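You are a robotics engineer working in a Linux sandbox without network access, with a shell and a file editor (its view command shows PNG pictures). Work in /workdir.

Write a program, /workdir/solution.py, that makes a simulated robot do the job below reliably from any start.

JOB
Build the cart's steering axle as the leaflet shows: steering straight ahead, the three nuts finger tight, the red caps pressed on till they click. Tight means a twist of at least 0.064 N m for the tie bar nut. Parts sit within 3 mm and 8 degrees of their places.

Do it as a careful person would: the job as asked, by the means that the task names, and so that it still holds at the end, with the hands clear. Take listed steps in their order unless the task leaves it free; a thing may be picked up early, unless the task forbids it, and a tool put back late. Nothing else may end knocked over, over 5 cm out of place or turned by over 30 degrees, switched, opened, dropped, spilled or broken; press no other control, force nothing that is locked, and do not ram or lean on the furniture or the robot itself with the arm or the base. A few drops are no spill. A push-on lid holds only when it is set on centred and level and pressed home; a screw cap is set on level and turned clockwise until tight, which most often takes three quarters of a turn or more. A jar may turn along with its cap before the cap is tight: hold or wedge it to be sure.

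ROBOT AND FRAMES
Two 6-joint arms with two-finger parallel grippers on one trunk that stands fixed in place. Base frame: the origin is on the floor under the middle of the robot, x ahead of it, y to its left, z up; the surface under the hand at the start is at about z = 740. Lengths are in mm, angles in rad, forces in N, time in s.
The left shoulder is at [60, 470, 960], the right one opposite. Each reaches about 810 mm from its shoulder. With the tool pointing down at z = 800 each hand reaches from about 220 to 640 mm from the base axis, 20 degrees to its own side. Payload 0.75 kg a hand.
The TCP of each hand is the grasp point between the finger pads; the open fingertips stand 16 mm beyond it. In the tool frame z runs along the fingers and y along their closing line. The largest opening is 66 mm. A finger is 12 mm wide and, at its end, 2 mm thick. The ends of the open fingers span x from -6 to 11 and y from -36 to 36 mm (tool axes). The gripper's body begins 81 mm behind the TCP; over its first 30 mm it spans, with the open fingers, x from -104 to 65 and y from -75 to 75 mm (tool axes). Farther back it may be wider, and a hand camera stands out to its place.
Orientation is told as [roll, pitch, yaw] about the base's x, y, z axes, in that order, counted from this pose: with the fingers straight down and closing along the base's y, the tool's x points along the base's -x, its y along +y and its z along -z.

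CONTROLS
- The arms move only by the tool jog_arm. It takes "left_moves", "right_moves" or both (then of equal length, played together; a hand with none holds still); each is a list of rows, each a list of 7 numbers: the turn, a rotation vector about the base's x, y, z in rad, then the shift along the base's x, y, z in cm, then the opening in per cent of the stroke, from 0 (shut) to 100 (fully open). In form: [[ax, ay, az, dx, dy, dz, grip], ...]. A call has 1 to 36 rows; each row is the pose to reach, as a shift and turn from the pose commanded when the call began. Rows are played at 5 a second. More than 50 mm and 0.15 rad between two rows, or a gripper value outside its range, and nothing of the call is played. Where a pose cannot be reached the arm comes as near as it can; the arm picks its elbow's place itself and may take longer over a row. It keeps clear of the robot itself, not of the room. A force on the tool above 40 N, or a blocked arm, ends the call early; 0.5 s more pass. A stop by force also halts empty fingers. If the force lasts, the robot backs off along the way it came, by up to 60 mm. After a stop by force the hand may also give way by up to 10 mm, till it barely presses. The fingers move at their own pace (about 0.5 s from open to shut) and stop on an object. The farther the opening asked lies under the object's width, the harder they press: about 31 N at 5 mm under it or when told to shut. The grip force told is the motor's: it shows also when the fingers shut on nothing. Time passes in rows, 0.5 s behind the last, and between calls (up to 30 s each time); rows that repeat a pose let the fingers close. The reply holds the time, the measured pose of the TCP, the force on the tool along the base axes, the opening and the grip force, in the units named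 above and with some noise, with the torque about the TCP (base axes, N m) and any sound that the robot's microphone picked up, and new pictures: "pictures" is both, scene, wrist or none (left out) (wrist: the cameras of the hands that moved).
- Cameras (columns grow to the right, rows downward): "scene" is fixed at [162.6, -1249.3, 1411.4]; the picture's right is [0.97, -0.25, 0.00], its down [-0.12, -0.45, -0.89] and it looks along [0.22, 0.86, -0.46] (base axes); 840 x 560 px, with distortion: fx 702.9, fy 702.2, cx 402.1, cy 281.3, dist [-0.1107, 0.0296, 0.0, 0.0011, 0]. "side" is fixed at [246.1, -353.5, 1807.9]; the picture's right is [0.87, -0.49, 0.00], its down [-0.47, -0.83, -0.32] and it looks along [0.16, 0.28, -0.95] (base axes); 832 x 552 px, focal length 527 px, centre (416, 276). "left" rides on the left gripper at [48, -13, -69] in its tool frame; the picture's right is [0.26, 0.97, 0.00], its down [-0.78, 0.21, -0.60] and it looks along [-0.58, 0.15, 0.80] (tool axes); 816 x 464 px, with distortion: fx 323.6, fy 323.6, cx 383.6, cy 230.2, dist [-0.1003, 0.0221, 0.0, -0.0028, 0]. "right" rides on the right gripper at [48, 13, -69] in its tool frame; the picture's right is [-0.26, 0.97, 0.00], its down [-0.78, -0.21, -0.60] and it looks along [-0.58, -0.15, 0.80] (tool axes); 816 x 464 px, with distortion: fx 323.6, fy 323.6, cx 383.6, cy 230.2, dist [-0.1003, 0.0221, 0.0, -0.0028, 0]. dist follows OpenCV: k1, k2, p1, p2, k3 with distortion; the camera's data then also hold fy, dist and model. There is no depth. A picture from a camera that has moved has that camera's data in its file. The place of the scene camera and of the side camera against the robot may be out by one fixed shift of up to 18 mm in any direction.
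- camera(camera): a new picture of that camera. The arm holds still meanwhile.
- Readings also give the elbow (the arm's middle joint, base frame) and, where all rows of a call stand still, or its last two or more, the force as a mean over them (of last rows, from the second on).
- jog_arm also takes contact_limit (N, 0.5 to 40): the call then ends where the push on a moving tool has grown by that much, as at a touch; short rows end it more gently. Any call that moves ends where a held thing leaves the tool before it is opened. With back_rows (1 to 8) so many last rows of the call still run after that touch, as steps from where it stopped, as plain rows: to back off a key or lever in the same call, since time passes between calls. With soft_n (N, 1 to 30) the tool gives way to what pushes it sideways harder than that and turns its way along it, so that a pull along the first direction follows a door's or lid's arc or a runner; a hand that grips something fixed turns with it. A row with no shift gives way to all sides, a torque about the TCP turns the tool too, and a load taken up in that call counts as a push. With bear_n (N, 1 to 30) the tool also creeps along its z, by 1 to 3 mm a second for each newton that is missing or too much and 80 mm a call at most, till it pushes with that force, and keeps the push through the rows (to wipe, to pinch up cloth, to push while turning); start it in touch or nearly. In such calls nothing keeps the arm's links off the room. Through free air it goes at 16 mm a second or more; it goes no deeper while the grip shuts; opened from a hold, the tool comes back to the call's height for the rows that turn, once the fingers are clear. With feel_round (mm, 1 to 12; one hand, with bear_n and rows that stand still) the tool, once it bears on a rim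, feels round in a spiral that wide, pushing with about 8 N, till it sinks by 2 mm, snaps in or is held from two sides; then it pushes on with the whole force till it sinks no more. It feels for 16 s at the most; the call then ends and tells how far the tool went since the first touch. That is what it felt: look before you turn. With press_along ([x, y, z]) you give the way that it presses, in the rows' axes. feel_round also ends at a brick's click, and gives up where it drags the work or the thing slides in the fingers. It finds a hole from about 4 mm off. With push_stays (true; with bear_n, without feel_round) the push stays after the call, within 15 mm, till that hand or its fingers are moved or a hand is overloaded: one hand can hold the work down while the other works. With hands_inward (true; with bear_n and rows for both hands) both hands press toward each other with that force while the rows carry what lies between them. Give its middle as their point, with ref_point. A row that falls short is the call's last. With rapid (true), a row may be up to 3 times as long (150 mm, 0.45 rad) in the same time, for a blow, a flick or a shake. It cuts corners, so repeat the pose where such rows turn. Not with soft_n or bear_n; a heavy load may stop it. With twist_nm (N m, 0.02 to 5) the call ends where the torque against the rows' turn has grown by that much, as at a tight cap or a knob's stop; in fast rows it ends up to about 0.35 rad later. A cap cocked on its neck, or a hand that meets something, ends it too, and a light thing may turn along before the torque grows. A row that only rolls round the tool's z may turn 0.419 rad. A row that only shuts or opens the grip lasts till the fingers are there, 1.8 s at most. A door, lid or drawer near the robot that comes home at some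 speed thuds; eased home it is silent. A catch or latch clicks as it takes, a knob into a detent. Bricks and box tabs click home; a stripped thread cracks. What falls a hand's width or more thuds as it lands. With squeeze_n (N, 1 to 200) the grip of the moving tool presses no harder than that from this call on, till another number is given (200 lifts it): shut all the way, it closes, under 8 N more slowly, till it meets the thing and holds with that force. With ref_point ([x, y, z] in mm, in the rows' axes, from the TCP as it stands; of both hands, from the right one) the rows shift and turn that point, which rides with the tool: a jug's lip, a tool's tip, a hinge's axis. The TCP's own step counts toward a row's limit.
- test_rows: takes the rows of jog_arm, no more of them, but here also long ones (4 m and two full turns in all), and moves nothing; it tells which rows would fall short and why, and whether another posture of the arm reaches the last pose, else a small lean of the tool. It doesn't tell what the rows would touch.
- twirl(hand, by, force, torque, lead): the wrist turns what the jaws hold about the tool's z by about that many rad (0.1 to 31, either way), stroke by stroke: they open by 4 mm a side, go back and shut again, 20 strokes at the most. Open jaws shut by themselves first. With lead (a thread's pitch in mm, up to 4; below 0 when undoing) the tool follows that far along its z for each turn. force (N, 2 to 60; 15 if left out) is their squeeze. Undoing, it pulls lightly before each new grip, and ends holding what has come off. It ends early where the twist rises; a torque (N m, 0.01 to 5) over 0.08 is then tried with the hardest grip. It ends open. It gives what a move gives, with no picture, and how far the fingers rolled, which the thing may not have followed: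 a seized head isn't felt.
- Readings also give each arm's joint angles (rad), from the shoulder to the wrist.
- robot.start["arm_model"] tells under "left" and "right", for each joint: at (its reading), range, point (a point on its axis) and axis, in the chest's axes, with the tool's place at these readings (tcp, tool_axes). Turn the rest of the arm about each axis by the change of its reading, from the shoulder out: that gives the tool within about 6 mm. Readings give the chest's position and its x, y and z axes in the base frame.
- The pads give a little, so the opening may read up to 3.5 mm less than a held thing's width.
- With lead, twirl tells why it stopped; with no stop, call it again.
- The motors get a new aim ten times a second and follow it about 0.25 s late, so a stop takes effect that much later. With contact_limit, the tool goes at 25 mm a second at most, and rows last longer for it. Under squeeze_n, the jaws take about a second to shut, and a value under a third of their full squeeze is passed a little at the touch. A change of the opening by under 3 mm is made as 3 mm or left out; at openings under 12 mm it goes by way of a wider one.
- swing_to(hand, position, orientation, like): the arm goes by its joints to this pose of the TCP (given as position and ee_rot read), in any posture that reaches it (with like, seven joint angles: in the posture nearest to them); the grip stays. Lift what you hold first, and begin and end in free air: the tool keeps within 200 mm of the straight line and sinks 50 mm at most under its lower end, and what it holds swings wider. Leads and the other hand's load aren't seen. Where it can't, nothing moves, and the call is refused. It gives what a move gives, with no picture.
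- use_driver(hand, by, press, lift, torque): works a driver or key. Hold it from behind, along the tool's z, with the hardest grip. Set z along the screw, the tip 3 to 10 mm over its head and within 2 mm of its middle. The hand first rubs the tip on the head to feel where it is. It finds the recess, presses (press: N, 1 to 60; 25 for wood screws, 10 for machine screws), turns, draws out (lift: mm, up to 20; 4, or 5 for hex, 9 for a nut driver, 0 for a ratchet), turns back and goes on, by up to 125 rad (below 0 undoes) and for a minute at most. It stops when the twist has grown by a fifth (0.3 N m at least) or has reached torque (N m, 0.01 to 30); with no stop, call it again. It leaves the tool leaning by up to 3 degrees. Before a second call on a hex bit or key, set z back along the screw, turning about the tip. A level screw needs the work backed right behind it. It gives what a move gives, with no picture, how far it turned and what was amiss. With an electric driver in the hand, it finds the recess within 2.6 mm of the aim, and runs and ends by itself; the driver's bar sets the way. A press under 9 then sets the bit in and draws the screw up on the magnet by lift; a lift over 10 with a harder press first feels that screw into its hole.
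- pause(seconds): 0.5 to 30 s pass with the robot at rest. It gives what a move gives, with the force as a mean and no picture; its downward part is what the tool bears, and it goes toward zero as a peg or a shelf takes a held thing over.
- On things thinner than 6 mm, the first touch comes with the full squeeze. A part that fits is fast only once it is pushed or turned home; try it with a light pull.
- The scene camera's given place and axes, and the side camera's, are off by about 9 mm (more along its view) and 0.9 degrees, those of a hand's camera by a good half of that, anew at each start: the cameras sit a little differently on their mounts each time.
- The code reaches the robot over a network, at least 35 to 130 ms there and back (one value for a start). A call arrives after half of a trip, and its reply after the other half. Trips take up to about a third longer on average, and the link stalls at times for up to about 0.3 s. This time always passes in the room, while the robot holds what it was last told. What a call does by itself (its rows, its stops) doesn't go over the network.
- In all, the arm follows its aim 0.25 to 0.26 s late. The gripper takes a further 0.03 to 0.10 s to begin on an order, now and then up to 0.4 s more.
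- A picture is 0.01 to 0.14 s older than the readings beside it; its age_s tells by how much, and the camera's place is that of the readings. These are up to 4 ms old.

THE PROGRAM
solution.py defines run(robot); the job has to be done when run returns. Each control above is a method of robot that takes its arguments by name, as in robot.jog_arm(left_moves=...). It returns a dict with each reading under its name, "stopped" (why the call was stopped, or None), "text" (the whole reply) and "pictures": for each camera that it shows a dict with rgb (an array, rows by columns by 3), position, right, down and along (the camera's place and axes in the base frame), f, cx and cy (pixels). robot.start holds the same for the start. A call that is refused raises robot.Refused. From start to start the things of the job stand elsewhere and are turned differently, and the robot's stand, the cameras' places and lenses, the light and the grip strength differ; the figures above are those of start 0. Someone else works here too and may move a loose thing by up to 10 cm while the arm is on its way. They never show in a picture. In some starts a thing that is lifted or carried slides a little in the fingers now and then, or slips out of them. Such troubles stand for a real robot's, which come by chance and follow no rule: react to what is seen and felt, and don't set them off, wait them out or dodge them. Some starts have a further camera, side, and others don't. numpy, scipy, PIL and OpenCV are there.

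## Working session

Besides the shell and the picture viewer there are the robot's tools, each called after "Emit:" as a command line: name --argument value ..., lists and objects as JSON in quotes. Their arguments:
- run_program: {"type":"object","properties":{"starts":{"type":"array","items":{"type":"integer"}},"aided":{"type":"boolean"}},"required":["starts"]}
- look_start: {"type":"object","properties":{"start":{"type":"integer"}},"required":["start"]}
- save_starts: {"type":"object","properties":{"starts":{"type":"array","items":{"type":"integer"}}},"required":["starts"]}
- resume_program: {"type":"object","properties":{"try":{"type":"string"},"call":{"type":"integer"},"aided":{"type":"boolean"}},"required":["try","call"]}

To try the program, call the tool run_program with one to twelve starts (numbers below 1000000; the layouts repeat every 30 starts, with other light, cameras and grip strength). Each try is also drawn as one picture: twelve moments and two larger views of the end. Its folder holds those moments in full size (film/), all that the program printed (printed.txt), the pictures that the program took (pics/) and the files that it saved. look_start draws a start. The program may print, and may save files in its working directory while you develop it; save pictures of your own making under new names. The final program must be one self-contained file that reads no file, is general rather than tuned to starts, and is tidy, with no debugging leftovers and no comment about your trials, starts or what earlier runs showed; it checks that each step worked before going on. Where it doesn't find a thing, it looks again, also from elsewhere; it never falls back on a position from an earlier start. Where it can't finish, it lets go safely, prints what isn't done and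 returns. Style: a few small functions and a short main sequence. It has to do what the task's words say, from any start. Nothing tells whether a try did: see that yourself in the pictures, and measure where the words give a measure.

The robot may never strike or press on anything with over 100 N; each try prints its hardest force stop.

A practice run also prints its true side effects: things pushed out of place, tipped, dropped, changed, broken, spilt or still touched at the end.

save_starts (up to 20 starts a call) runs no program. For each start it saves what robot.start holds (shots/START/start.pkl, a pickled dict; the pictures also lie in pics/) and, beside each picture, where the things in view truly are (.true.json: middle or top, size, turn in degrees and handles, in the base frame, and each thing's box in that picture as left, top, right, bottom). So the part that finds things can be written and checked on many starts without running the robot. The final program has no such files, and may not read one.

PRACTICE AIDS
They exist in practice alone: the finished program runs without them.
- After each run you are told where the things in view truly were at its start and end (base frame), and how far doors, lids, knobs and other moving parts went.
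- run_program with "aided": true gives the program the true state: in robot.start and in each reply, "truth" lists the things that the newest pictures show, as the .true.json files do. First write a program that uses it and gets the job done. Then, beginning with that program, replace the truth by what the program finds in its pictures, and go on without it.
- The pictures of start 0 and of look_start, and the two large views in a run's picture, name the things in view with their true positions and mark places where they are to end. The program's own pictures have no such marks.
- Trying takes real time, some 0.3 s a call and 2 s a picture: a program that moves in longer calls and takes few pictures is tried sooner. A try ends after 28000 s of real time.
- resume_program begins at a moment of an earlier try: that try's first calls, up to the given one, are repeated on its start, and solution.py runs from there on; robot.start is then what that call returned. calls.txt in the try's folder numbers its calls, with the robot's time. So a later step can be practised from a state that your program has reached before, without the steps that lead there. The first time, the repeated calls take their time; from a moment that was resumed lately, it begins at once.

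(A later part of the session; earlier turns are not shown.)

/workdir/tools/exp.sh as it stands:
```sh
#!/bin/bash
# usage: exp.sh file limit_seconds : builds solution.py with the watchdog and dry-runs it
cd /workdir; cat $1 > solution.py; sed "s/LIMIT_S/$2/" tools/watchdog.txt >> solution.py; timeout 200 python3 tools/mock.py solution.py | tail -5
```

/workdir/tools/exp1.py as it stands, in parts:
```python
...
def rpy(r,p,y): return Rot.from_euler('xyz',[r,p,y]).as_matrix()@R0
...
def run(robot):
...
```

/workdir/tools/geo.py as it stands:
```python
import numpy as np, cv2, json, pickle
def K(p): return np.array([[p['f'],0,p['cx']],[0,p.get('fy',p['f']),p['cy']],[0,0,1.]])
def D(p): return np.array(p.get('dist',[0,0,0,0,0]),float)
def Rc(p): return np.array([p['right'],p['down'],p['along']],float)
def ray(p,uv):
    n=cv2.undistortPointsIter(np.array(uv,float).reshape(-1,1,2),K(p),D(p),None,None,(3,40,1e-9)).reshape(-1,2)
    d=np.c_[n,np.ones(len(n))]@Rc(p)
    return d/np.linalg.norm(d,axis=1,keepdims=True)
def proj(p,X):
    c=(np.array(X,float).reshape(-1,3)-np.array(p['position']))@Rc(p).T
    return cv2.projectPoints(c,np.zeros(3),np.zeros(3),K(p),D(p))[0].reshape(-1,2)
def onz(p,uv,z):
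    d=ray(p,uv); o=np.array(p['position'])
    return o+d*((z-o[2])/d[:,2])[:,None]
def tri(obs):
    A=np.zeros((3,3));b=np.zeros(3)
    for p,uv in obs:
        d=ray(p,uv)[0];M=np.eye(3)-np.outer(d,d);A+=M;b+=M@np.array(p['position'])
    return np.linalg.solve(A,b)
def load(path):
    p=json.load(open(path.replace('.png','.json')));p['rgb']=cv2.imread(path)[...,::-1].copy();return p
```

```bash
cd /workdir
python3 -c "
import cv2,numpy as np,pickle
d=pickle.load(open('runs/006_start0/log.pkl','rb'))
v=[e for e in d['log'] if e['tag']=='view']
ims=[]
for e in v[0:68:6]:
    im=cv2.resize(cv2.imread('runs/006_start0/'+e['img']),None,fx=.7,fy=.7,interpolation=cv2.INTER_AREA);cv2.putText(im,e['img'],(5,20),0,.6,(0,255,0),1);ims.append(im)
cv2.imwrite('v/a.png',np.vstack([np.hstack(ims[i:i+3]) for i in range(0,12,3)]))"
```

```text
(no output)
```

View /workdir/v/a.png

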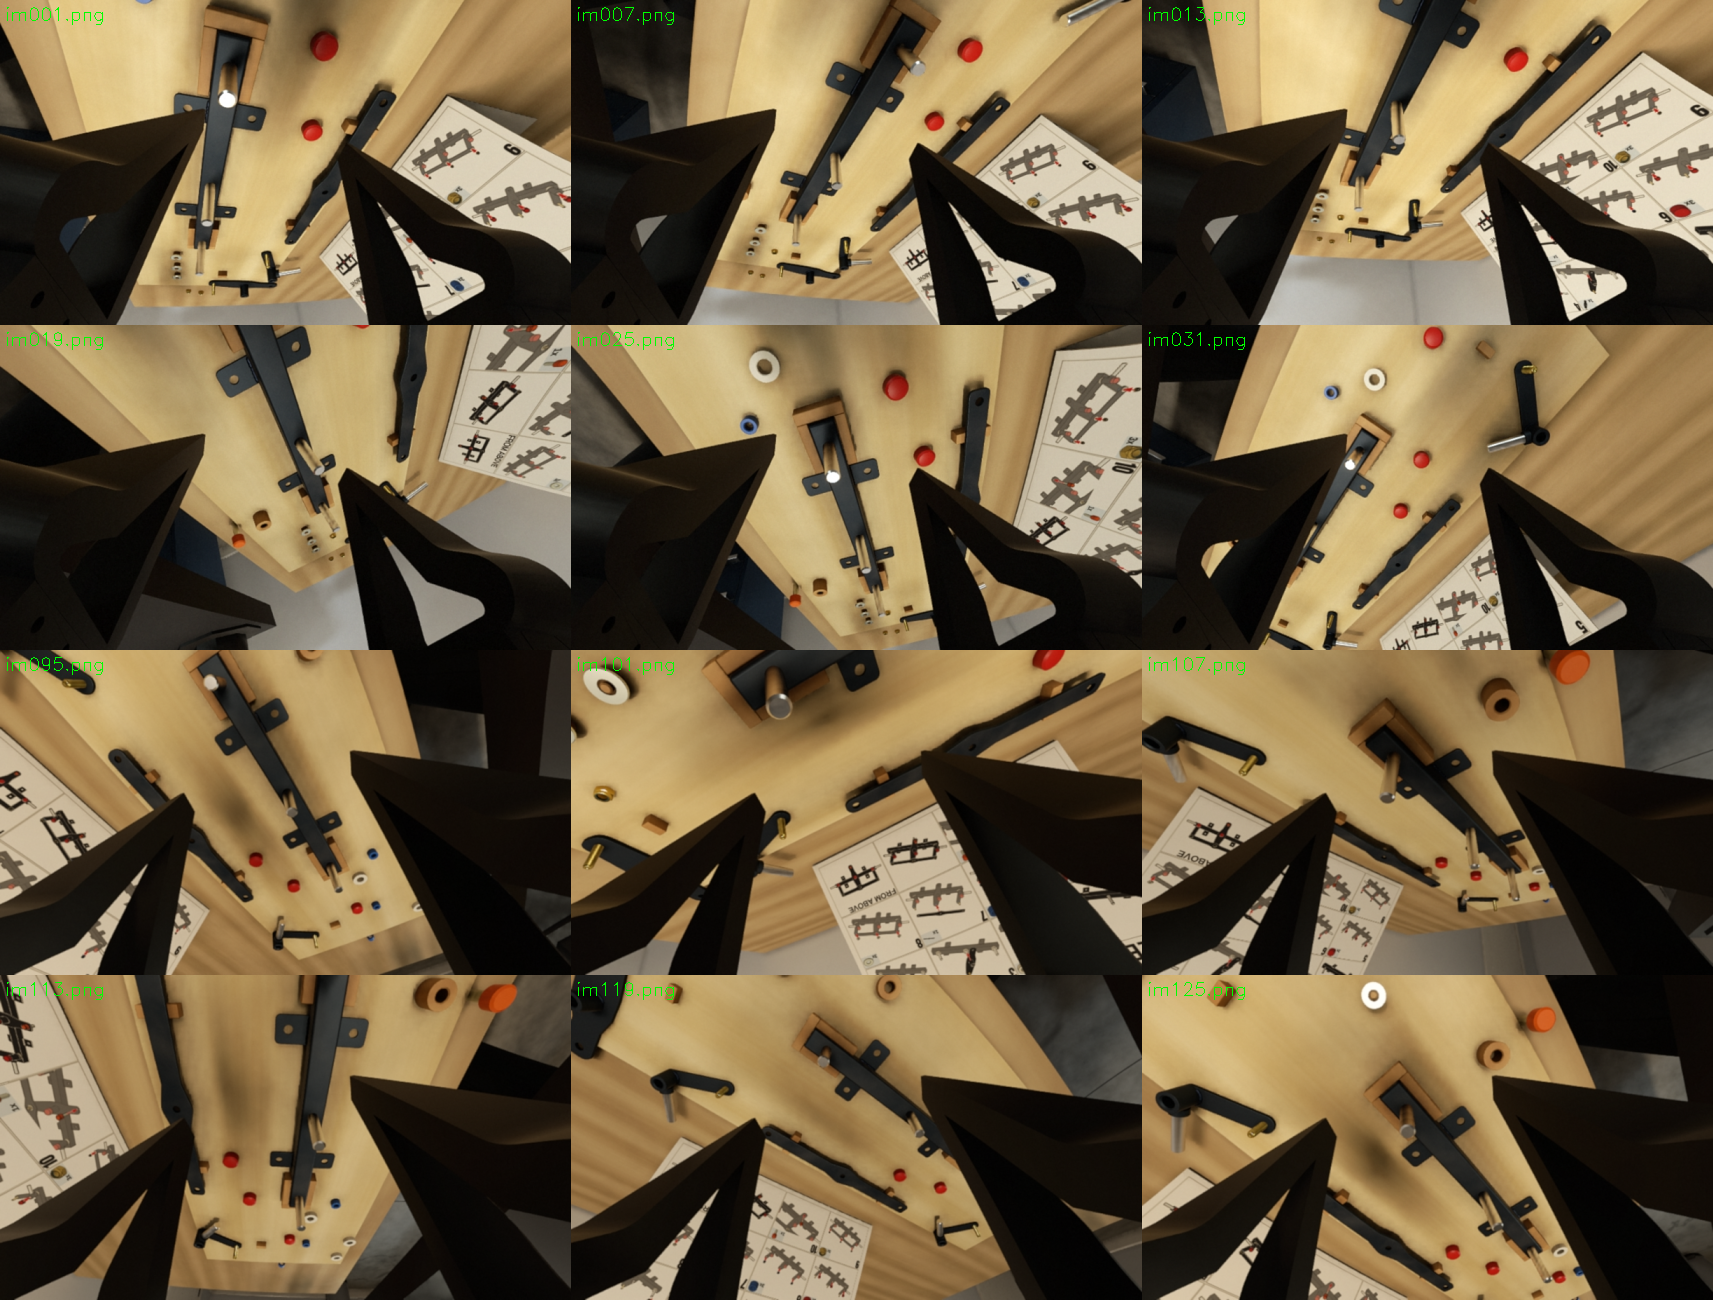

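```bash
cd /workdir; cat > tools/sfm.py <<'EOF'
import sys; sys.path.insert(0,'/workdir/tools')
from geo import *; from kin import *
import scipy.sparse as sp, scipy.sparse.linalg as sl
run=sys.argv[1]
d=pickle.load(open(f'/workdir/runs/{run}/log.pkl','rb'))
V=[e for e in d['log'] if 'img' in e and e['tag']!='grip']
sift=cv2.SIFT_create(contrastThreshold=0.015,enable_precise_upscale=True)
masks={}
for h in('left','right'):
    m=np.percentile([cv2.imread(f"/workdir/runs/{run}/"+e['img']).max(2) for e in V if e['hand']==h and e['tag']=='view'],85,axis=0)
    masks[h]=255-cv2.dilate((m<90).astype('uint8')*255,np.ones((13,13)))
F=[]
for e in V:
    im=cv2.imread(f"/workdir/runs/{run}/"+e['img'],0);k,de=sift.detectAndCompute(im,masks[e['hand']])
    keep=[i for i,p in enumerate(k) if p.size<9]
    uv=np.array([k[i].pt for i in keep]);c=e['cam']
    n=cv2.undistortPointsIter(uv.reshape(-1,1,2),K(c),D(c),None,None,(3,40,1e-9)).reshape(-1,2)
    F.append((n,np.sqrt(de[keep]/de[keep].sum(1,keepdims=True))))
par={}
def find(a):
    while par.setdefault(a,a)!=a: a=par[a]
    return a
for i in range(len(V)):
    for j in range(i):
        S=F[i][1]@F[j][1].T;o=np.argsort(-S,1)[:,:2];r=np.arange(len(S))
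        d1=np.sqrt(np.maximum(2-2*S[r,o[:,0]],0));d2=np.sqrt(2-2*S[r,o[:,1]])
        ok=(d1<0.72*d2)&(S.argmax(0)[o[:,0]]==r)
        a=r[ok];b=o[ok,0]
        if len(a)<12: continue
        ra=np.c_[F[i][0][a],np.ones(len(a))]@Rc(V[i]['cam']);rb=np.c_[F[j][0][b],np.ones(len(a))]@Rc(V[j]['cam'])
        ra/=np.linalg.norm(ra,axis=1)[:,None];rb/=np.linalg.norm(rb,axis=1)[:,None]
        t=V[j]['cam']['position']-V[i]['cam']['position'];n=np.cross(ra,rb)
        if np.linalg.norm(t)>25:
            ok=np.abs(n@t)/np.linalg.norm(n,axis=1).clip(1e-6)<30;a=a[ok];b=b[ok]
        if len(a)<12: continue
        E,m=cv2.findEssentialMat(F[i][0][a],F[j][0][b],np.eye(3),cv2.RANSAC,0.999,0.7/323)
        if m is None or m.sum()<12: continue
        for x,y in zip(a[m.ravel()>0],b[m.ravel()>0]): par[find((i,x))]=find((j,y))
T={}
for a in list(par): T.setdefault(find(a),[]).append(a)
T=[t for t in T.values() if len(t)>=3 and len({a[0] for a in t})==len(t) and sum(V[a[0]]['tag']=='view' for a in t)>=2]
R=np.array([Rot.from_matrix(Rc(e['cam'])).as_matrix() for e in V]);C=np.array([e['cam']['position'] for e in V]);C0=C.copy();Rr=R.copy()
X=[];obs=[]
for t in T:
    A=np.zeros((3,3));b=np.zeros(3)
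    for i,x in t:
        r=np.r_[F[i][0][x],1]@R[i];r/=np.linalg.norm(r);M=np.eye(3)-np.outer(r,r);A+=M;b+=M@C[i]
    x3=np.linalg.solve(A+1e-9*np.eye(3),b)
    if np.linalg.eigvalsh(A)[0]<0.01 or min((R[i]@(x3-C[i]))[2] for i,_ in t)<60: continue
    obs+=[(i,len(X),*F[i][0][x]) for i,x in t];X.append(x3)
X=np.array(X);obs=np.array(obs);ci=obs[:,0].astype(int);pi=obs[:,1].astype(int);uv=obs[:,2:];nc=len(V)
def skew(v):
    S=np.zeros((len(v),3,3));S[:,0,1]=-v[:,2];S[:,0,2]=v[:,1];S[:,1,2]=-v[:,0];return S-S.transpose(0,2,1)
for it,s in enumerate([20,20,10,10,5,5,3,2,2,1,1,1,.7,.5,.5,.5,.5,.5,.5,.5]):
    P=X[pi]-C[ci];c=np.einsum('nij,nj->ni',R[ci],P);z=c[:,2].clip(20);r=(c[:,:2]/z[:,None]-uv)*323
    Jc=np.zeros((len(c),2,3));Jc[:,0,0]=Jc[:,1,1]=1/z;Jc[:,:,2]=-c[:,:2]/z[:,None]**2;Jc*=323
    JX=Jc@R[ci];Jw=JX@skew(P);w=1/np.sqrt(1+(r**2).sum(1)/s**2)/0.4
    Jall=np.concatenate([-JX,Jw,JX],2)*w[:,None,None]
    cols=np.concatenate([ci[:,None]*6+np.arange(6),nc*6+pi[:,None]*3+np.arange(3)],1)
    J=sp.csr_matrix((Jall.ravel(),(np.repeat(np.arange(2*len(c)),9),np.repeat(cols,2,0).ravel())),shape=(2*len(c),nc*6+3*len(X)))
    pr=np.r_[np.tile([1/15]*3+[1/.1]*3,nc),np.full(3*len(X),1/100)]
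    r0=np.r_[np.c_[C-C0,Rot.from_matrix(R.transpose(0,2,1)@Rr).as_rotvec()].ravel(),np.zeros(3*len(X))]
    dx=sl.spsolve((J.T@J+sp.diags(pr**2)).tocsc(),-(J.T@(r*w[:,None]).ravel())-pr**2*r0)
    dc=dx[:nc*6].reshape(-1,6);C+=dc[:,:3];R=R@Rot.from_rotvec(-dc[:,3:]).as_matrix();X+=dx[nc*6:].reshape(-1,3)
e=np.linalg.norm(r,axis=1);cnt=np.bincount(ci[e<1],minlength=nc)
print(run,len(X),len(obs),'median px',np.median(e).round(2),'per view',cnt)
pickle.dump(dict(V=V,R=R,C=C,X=X,cnt=cnt,masks=masks,model=d['model']),open(f'/workdir/runs/{run}/sfm.pkl','wb'))
EOF
time timeout 500 python3 tools/sfm.py 006_start0
```

```text
006_start0 1756 14176 median px 0.25 per view [151 132  82  64 184 171 159 184 116 120  96 110 154 141 140 218  42 110
  92 133 132 182 237  19 100  85 105 132 174  69  81 164  82 201 150 156
 142 159 163 168 167 166 171 171 163 166 280 202  83  64 141 112  38 138
 147 181  84 210 128 125 106 153 117 169 141 118  82  88 162  83 133 139
 119 141 174 324  91 205  60 160 119 109  90 116 102 107 100 111 102 108
 102 116]
real	2m59.616s
user	4m4.992s
sys	0m3.057s
```

```bash
cd /workdir; (for r in 007_start13 007_start22; do OMP_NUM_THREADS=1 timeout 900 python3 tools/sfm.py $r; done > v/sfm1.log 2>&1 &) ; cat > tools/fitkin.py <<'EOF'
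import sys; sys.path.insert(0,'/workdir/tools')
from geo import *; from kin import *
from scipy.optimize import least_squares
np.set_printoptions(precision=1,suppress=True,linewidth=200)
def data(run,h):
    S=pickle.load(open(f'/workdir/runs/{run}/sfm.pkl','rb'));k=Kin(S['model'][h]);out=[]
    for e,R,C,n in zip(S['V'],S['R'],S['C'],S['cnt']):
        if e['hand']!=h or n<50: continue
        sg=1 if h=='left' else -1
        Rt=rpy(*e[h+'_ee_rot']);p=np.array(e[h+'_position'])
        q=k.ik(p,Rt,np.array(e[h+'_joint angles'])[J6]);qc=k.ik(e['cp'],e['cR'],q)
        out.append(dict(e=e,R=R,C=C,q=q,qc=qc,p=p,Rt=Rt,Rc=Rot.from_matrix(Rc(e['cam'])).as_matrix(),Cc=e['cam']['position'],n=n))
    return k,out
def grav(k,q):
    p,R,J,A,P=k.fk(q)
    ms=[(2,P[1]*.4+P[2]*.6,.8),(3,P[2]*.7+P[4]*.3,.35),(4,P[2]*.25+P[4]*.75,.45),(5,P[4]+50*R[:,2],.1),(6,p-110*R[:,2]-12*R[:,0],.6)]
    return np.array([sum(A[j]@np.cross(c-P[j],[0,0,-9.81e-3*m]) for n,c,m in ms if n>j) for j in range(6)])
if __name__=='__main__':
  for h in('left','right'):
    k,Dd=data(sys.argv[1],h)
    for d in Dd: d['g']=grav(k,d['q'])
    def res(x,feat,sol=False):
        out=[]
        Rw=Rot.from_rotvec(x[:3]/1e3).as_matrix()
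        for d in Dd:
            p0,R0_,_,_,_=k.fk(d['q']);f=feat(d);dq=(f@x[13:13+f.shape[1]])/1e3
            p,R,_,_,_=k.fk(d['q']+dq)
            C=p+R@(R0_.T@(d['Cc']-p0)+x[7:10]);Rcam=R@Rot.from_rotvec(x[10:13]/1e3).as_matrix()@R0_.T@d['Rc'].T
            Ct=Rw@(d['C']-[450,-50,760])*(1+x[6]/1e3)+[450,-50,760]+x[3:6];Rt=Rw@d['R'].T
            r=np.r_[Ct-C,Rot.from_matrix(Rt@Rcam.T).as_rotvec()*1e3]
            if sol: 
                J=k.fk(d['q'])[2].copy();J[:3]+=np.cross(J[3:].T,C-p).T
                r=np.r_[r,np.linalg.solve(J,r*[1,1,1,1e-3,1e-3,1e-3])*1e3]
            out.append(r)
        return np.array(out)
    I=np.eye(6)
    for name,feat in [('none',lambda d:I[:,:0]),('offsets',lambda d:I),('+grav',lambda d:np.c_[I,np.diag(d['g'])[:,1:]*10]),('+grav+sign',lambda d:np.c_[I,np.diag(d['g'])[:,1:]*10,np.diag(np.tanh(d['g']/.05))[:,1:]]),('+grav+sign+lag',lambda d:np.c_[I,np.diag(d['g'])[:,1:]*10,np.diag(np.tanh(d['g']/.05))[:,1:],np.diag(d['q']-d['qc'])*50])]:
        n=13+feat(Dd[0]).shape[1]
        s=least_squares(lambda x:np.r_[(res(x,feat)*[1,1,1,.25,.25,.25]).ravel(),x*.005],np.zeros(n),loss='soft_l1',max_nfev=8)
        r=res(s.x,feat,True);print(h,name,'rms',r.std(0),'\n   x',s.x[:7],s.x[7:13],s.x[13:])
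        if name=='+grav' and len(sys.argv)>2:
            for d,a in zip(Dd,r): print(d['e']['tag'],d['n'],a[6:],'g',(d['g']*10)[3:],'lag',(d['q']-d['qc'])*1e3,'q',d['q'][3:])
EOF
OMP_NUM_THREADS=1 timeout 500 python3 tools/fitkin.py 006_start0
```

```text
left none rms [1.3 0.9 2.1 5.7 4.  7.4 2.8 5.3 4.2 6.4 2.  9.2] 
   x [-5.6  4.4 36.9  0.5  5.8  0.3 -2.7] [ 6.3 -3.6 -2.4 -5.1  5.9 32.3] []
left offsets rms [0.7 0.5 1.1 2.8 1.8 3.4 1.5 2.8 3.4 2.8 1.8 3.8] 
   x [  8.9 -14.2  22.5  -3.4   2.9   1.2  -4.6] [ 5.2 -5.2 -4.4 -3.5  5.5  9. ] [ 22.    0.5  -0.5 -30.   -1.4  -8.8]
left +grav rms [ 4.4  2.9  1.7  4.3  3.8  6.7  9.  11.  19.2 11.5 10.8 14.5] 
   x [-0.2  0.2  0.2  0.2  0.2 -0.1 -0. ] [ 0.4 -0.4 -0.1 -0.2  0.1  0.2] [ 0.4 -0.   0.  -0.3  0.  -0.2 -0.1  0.   0.1  0.1 -0. ]
left +grav+sign rms [ 4.4  2.9  1.7  4.3  3.8  6.7  9.  11.  19.2 11.5 10.9 14.5] 
   x [-0.2  0.2  0.2  0.2  0.2 -0.1 -0. ] [ 0.4 -0.4 -0.1 -0.2  0.1  0.2] [ 0.4 -0.   0.  -0.3  0.  -0.2 -0.1  0.   0.1  0.1 -0.  -0.   0.   0.1  0.  -0. ]
left +grav+sign+lag rms [ 4.4  2.9  1.7  4.2  3.7  6.6  9.  11.  19.2 11.5 10.9 14.5] 
   x [-0.2  0.2  0.2  0.2  0.2 -0.1 -0. ] [ 0.4 -0.3 -0.1 -0.2  0.1  0.2] [ 0.3 -0.   0.  -0.2  0.  -0.2 -0.1  0.   0.1  0.1 -0.  -0.   0.   0.1  0.  -0.  -0.   0.  -0.  -0.2 -0.   0.1]
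right none rms [ 2.2  1.6  1.8  4.4  2.7  6.2  6.2  4.8 10.3  5.5  5.1  6.3] 
   x [ 36.9  -3.1 -14.3   4.4   6.2   0.2  -5.7] [ -1.9  -1.8   9.6 -11.6  -6.4 -53.2] []
right offsets rms [ 1.9  2.4  2.   6.6  7.3  5.3  6.3  6.9 13.3  8.2 10.2  6.9] 
   x [ 12.1   0.2 -11.   -0.4   1.1  -1.4  -1. ] [ -1.5  -0.9   2.    2.6   2.5 -17. ] [ 10.4   7.7   5.6 -15.3   5.3 -17. ]
right +grav rms [ 1.5  1.8  1.6  9.   9.1  6.8  5.3  6.7 11.3  9.1  8.6  9.3] 
   x [ 0.3  0.1 -0.2  0.  -0.1 -0.3 -0.1] [-0.1 -0.1 -0.3  0.2  0.  -0.3] [ 0.3 -0.  -0.  -0.3  0.1 -0.3  0.2 -0.1 -0.   0.  -0. ]
right +grav+sign rms [ 1.5  1.8  1.6  9.   9.1  6.8  5.3  6.7 11.3  9.2  8.6  9.3] 
   x [ 0.3  0.1 -0.2  0.  -0.1 -0.3 -0.1] [-0.1 -0.1 -0.3  0.2  0.  -0.3] [ 0.2 -0.  -0.  -0.3  0.1 -0.3  0.2 -0.1 -0.   0.  -0.  -0.  -0.  -0.   0.  -0. ]
right +grav+sign+lag rms [ 1.5  1.8  1.6  8.9  9.2  6.7  5.3  6.7 11.3  9.1  8.6  9.3] 
   x [ 0.3  0.1 -0.2  0.  -0.1 -0.3 -0.1] [-0.1 -0.1 -0.3  0.1  0.  -0.3] [ 0.2 -0.  -0.  -0.3  0.1 -0.3  0.2 -0.1 -0.   0.  -0.  -0.  -0.  -0.   0.  -0.  -0.1 -0.   0.  -0.3  0.   0.2]
```

```bash
cd /workdir; python3 - <<'EOF'
s=open('tools/fitkin.py').read()
s=s.replace("        s=least_squares(lambda x:np.r_[(res(x,feat)*[1,1,1,.25,.25,.25]).ravel(),x*.005],np.zeros(n),loss='soft_l1',max_nfev=8)\n","""        f=lambda x:np.r_[(res(x,feat)*[1,1,1,.25,.25,.25]).ravel(),x*.005]
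        class s: x=np.zeros(n)
        for it in range(3):
            r0=f(s.x)
            if it<2: Jm=np.array([f(s.x+np.eye(n)[i]*.1)-r0 for i in range(n)]).T/.1
            s.x=s.x-np.linalg.lstsq(Jm,r0,rcond=None)[0]
""")
open('tools/fitkin.py','w').write(s)
EOF
OMP_NUM_THREADS=1 timeout 500 python3 tools/fitkin.py 006_start0; cat v/sfm1.log | cut -c1-60 | grep start
```

```text
left none rms [1.3 0.8 2.1 4.9 4.  7.4 2.7 4.4 4.4 5.4 2.5 8. ] 
   x [-4.9  4.9 42.7  0.4  6.5  2.4 -7.6] [ 5.5 -4.3 -3.9 -6.4  6.7 19.3] []
left offsets rms [0.2 0.3 0.3 0.5 0.7 0.8 0.6 1.  1.9 0.8 1.5 1.3] 
   x [ 21.3 -36.   16.1   0.8   5.    2.2  -4. ] [ 4.9 -5.1 -5.  -6.5  3.9 -6.8] [ 28.2  -0.4  -2.  -56.6  -1.8  -8.3]
left +grav rms [0.2 0.3 0.3 0.5 0.6 0.8 0.6 1.  1.9 0.8 1.5 1.3] 
   x [ 20.7 -36.5  15.3   0.3   4.6   3.9  -3.8] [ 5.1 -5.  -5.4 -6.5  4.7 -5.6] [ 29.2  -5.2   4.1 -56.7   0.2  -7.1   0.   -0.2  -1.3  -0.1   1.3]
left +grav+sign rms [0.2 0.3 0.3 0.5 0.6 0.8 0.6 1.  1.9 0.8 1.4 1.3] 
   x [ 20.7 -36.6  15.    0.1   4.4   3.9  -3.8] [ 5.1 -5.  -5.4 -6.5  4.7 -5.6] [ 29.6  -2.6   1.9 -56.7   0.3  -7.1   0.   -0.2  -0.9   0.   13.5  -2.6   1.9  -0.3  -0.3  -6.4]
left +grav+sign+lag rms [0.2 0.3 0.3 0.5 0.6 0.7 0.6 1.  1.9 0.8 1.4 1.3] 
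   x [ 20.7 -36.8  15.9   0.7   4.9   4.   -3.8] [ 5.  -5.  -5.4 -6.1  4.4 -5.6] [ 28.6  -2.6   1.9 -57.    0.3  -7.4   0.   -0.2  -0.7   0.1  14.6  -2.6   1.9  -0.3  -0.3  -6.3   0.9   0.   -0.1  -0.2  -0.3  -0.4]
right none rms [1.3 0.9 1.9 5.8 2.9 6.7 2.6 3.7 4.7 6.  3.6 7.2] 
   x [41.5 -5.1  9.   3.   7.3  2.6 -9.3] [ -2.1  -3.7   8.6  -9.8  -2.8 -76.9] []
right offsets rms [0.3 0.3 0.3 0.6 0.9 0.5 0.8 0.9 1.9 0.9 2.1 1.4] 
   x [ 25.  -36.8   4.9  17.   -1.4   3.5  -4.5] [ -1.7  -2.4   7.6 -11.   -3.1 -31.7] [ -5.9  -0.8  -1.4 -41.6 -11.1 -32.7]
right +grav rms [0.3 0.3 0.3 0.6 0.8 0.5 0.8 0.8 1.9 0.8 2.1 1.4] 
   x [ 25.  -37.2   0.6  18.8  -3.1   4.2  -4.7] [ -1.6  -2.4   7.3 -10.9  -2.4 -32.8] [-10.1  -2.4  -2.6 -41.7 -10.8 -31.6   0.    0.   -1.2  -0.1   1.9]
right +grav+sign rms [0.3 0.3 0.3 0.6 0.8 0.5 0.8 0.8 1.9 0.8 2.1 1.4] 
   x [ 25.  -37.2   1.4  18.5  -2.9   4.3  -4.7] [ -1.6  -2.5   7.3 -10.9  -2.5 -33.2] [ -9.4  -1.3  -1.8 -41.8 -10.4 -31.3   0.    0.1   0.1   0.3 -20.2  -1.3  -1.8  -0.9  -0.8  11.1]
right +grav+sign+lag rms [0.2 0.3 0.3 0.6 0.8 0.5 0.8 0.9 2.  0.9 2.  1.4] 
   x [ 25.4 -37.2   2.4  18.2  -2.4   4.3  -4.6] [ -1.8  -2.4   7.4 -11.2  -3.1 -32.8] [ -8.4  -1.3  -1.4 -42.  -10.1 -31.6   0.    0.1   1.1   0.3 -19.9  -1.3  -1.4  -0.9  -0.9  10.    1.1   0.2   0.    0.2  -0.5   0.3]
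```

```bash
cd /workdir
cat > tools/ortho.py <<'EOF'
import sys; sys.path.insert(0,'/workdir/tools')
from geo import *; from kin import *
def cams(run='006_start0',x=(23,-36.5,10,0,0,3,-4.2)):
    S=pickle.load(open(f'/workdir/runs/{run}/sfm.pkl','rb'));x=np.array(x,float);Rw=Rot.from_rotvec(x[:3]/1e3).as_matrix();out=[]
    for e,R,C,n in zip(S['V'],S['R'],S['C'],S['cnt']):
        if n<50 or e['tag']!='view': continue
        c=dict(e['cam']);c['position']=Rw@(C-[450,-50,760])*(1+x[6]/1e3)+[450,-50,760]+x[3:6];c['right'],c['down'],c['along']=R@Rw.T
        c['rgb']=cv2.imread(f'/workdir/runs/{run}/'+e['img'])[...,::-1].copy();c['mask']=S['masks'][e['hand']];c['name']=e['img'];c['hand']=e['hand'];out.append(c)
    return out
def pj(c,X):
    a=(X-c['position'])@Rc(c).T;z=np.maximum(a[...,2],1);x=a[...,0]/z;y=a[...,1]/z;r=x*x+y*y;k1,k2,p1,p2,_=c['dist'];f=1+k1*r+k2*r*r
    u=(x*f+2*p1*x*y+p2*(r+2*x*x))*c['f']+c['cx'];v=(y*f+p1*(r+2*y*y)+2*p2*x*y)*c['fy']+c['cy']
    return np.where(r<4,u,-99).astype('f4'),v.astype('f4')
def sweep(C,X,q=50,n=14):
    mid=X.reshape(-1,3).mean(0);st=[]
    for c in sorted(C,key=lambda c:np.linalg.norm(c['position']-mid)):
        u,v=pj(c,X);m=cv2.remap(c['mask'],u,v,0)>0
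        if m.mean()<.3: continue
        st.append(np.where(m[...,None],cv2.remap(c['rgb'],u,v,1),np.nan).astype('f4'))
        if len(st)>=n: break
    st=np.sort(np.array(st),0);k=(np.isfinite(st).sum(0,keepdims=True)-1).clip(0)*q//100
    return np.nan_to_num(np.take_along_axis(st,k,0)[0]).astype('uint8')
def top(C,x0,x1,y0,y1,z,s,**k):
    X,Y=np.meshgrid(np.arange(x1,x0,-1/s),np.arange(y1,y0,-1/s),indexing='ij')
    im=sweep(C,np.stack([X,Y,0*X+z],-1),**k)[...,::-1].copy()
    for x in range(-(-x0//20)*20,x1,20): cv2.line(im,(0,int((x1-x)*s)),(8,int((x1-x)*s)),(0,255,0));cv2.putText(im,str(x),(9,int((x1-x)*s)+4),0,.35,(0,255,0))
    for y in range(-(-y0//20)*20,y1,20): cv2.line(im,(int((y1-y)*s),0),(int((y1-y)*s),8),(0,255,0));cv2.putText(im,str(y),(int((y1-y)*s)-10,18),0,.35,(0,255,0))
    return im
if __name__=='__main__':
    C=cams()
    cv2.imwrite('/workdir/v/a.png',np.vstack([top(C,270,640,-490,400,752,1.8,n=60),top(C,400,620,-490,400,770,1.8,n=60)]))
EOF
python3 tools/ortho.py; grep start v/sfm1.log | cut -c1-60
```

```text
(no output)
```

View /workdir/v/a.png

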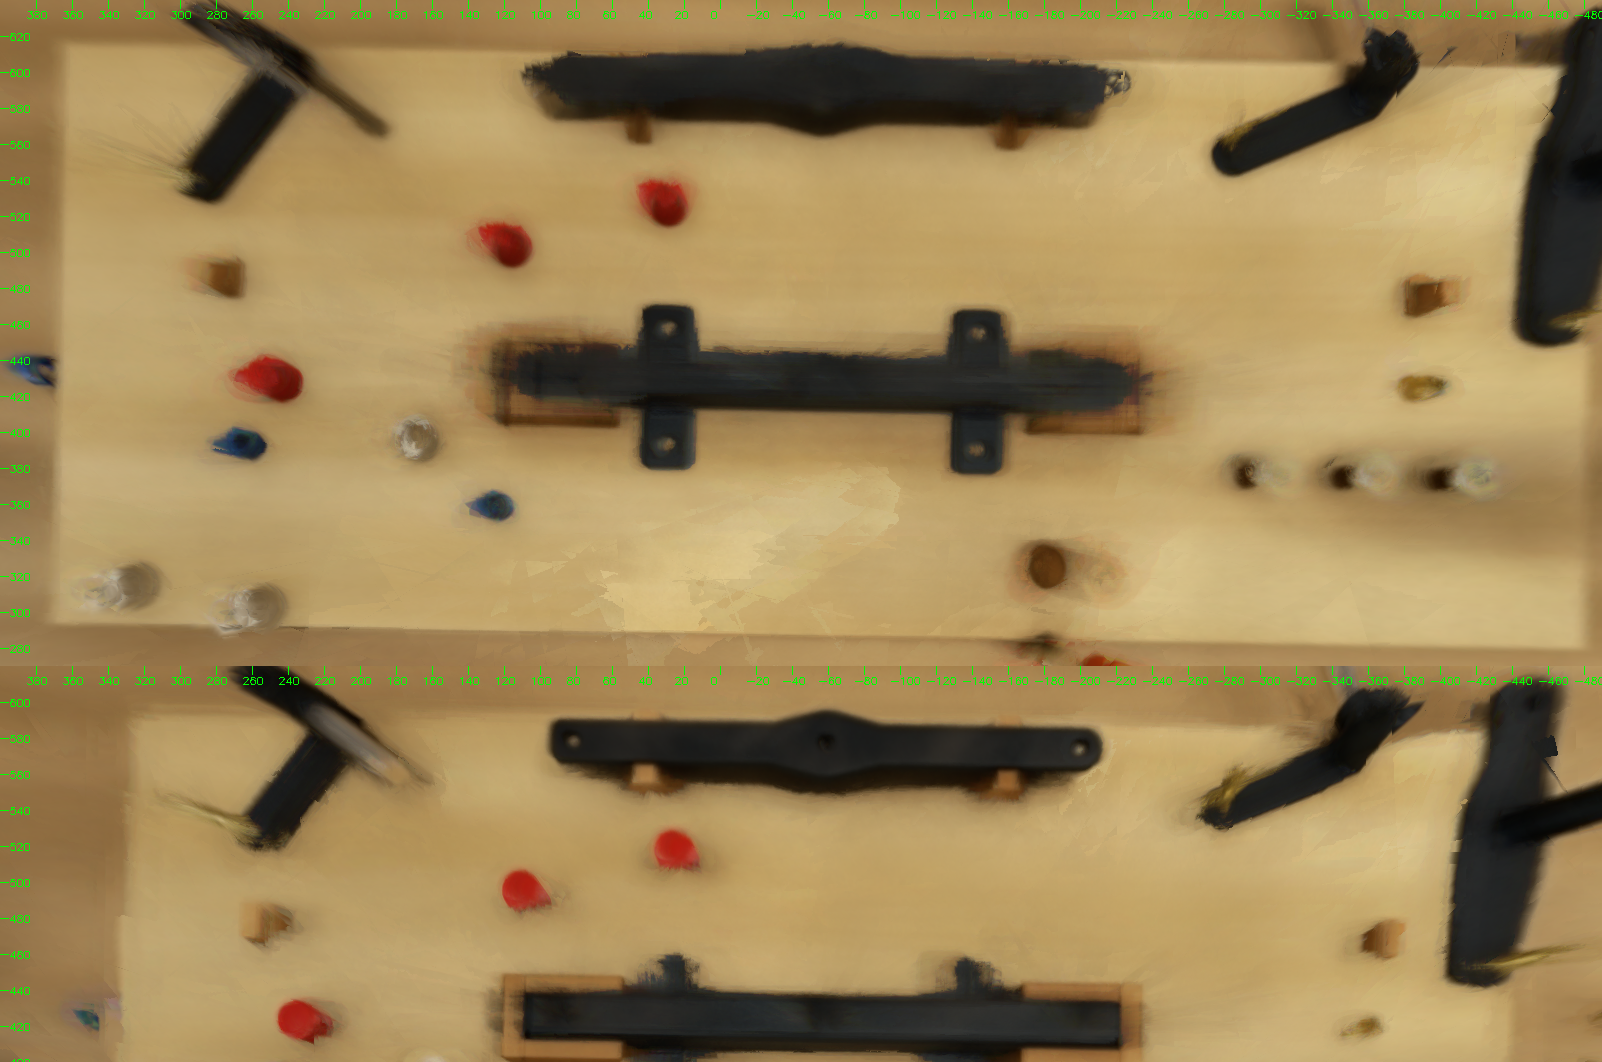

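```bash
cd /workdir; cat > tools/o2.py <<'EOF'
import sys; sys.path.insert(0,'/workdir/tools')
from ortho import *
X0=(23,-36.5,22,4.5,6,2.3,-6.5)
def side(C,o,dirn,a0,a1,z0,z1,s,**k):
    Z,A=np.meshgrid(np.arange(z1,z0,-1/s),np.arange(a0,a1,1/s),indexing='ij');d=np.array(dirn,float);d/=np.linalg.norm(d)
    im=sweep(C,np.stack([o[0]+A*d[0],o[1]+A*d[1],Z],-1),**k)[...,::-1].copy()
    for z in range(-(-z0//10)*10,z1,10): cv2.line(im,(0,int((z1-z)*s)),(8,int((z1-z)*s)),(0,255,0));cv2.putText(im,str(z),(9,int((z1-z)*s)+4),0,.35,(0,255,0))
    for a in range(-(-a0//10)*10,a1,10): cv2.line(im,(int((a-a0)*s),0),(int((a-a0)*s),8),(0,255,0));cv2.putText(im,str(a),(int((a-a0)*s)-8,18),0,.35,(0,255,0))
    return im
def tile(rows,path,g=.65):
    W=max(sum(i.shape[1] for i in r) for r in rows);out=[]
    for r in rows:
        H=max(i.shape[0] for i in r);a=np.hstack([np.pad(i,((0,H-len(i)),(0,0),(0,0))) for i in r]);out.append(np.pad(a,((0,2),(0,W-a.shape[1]),(0,0))))
    cv2.imwrite(path,(255*(np.vstack(out)/255.)**g).astype('uint8'))
if __name__=='__main__':
    C=cams(x=X0)
    tile([[top(C,378,484,-245,145,754,4,n=30)],[top(C,400,462,-245,145,772,4,n=30)],[top(C,555,605,-245,145,770,4,n=30)],[side(C,(431,-50),(0,-1),-195,195,745,850,4,n=60)]],'/workdir/v/a.png')
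EOF
python3 tools/o2.py; grep start v/sfm1.log | cut -c1-60
```

```text
(no output)
```

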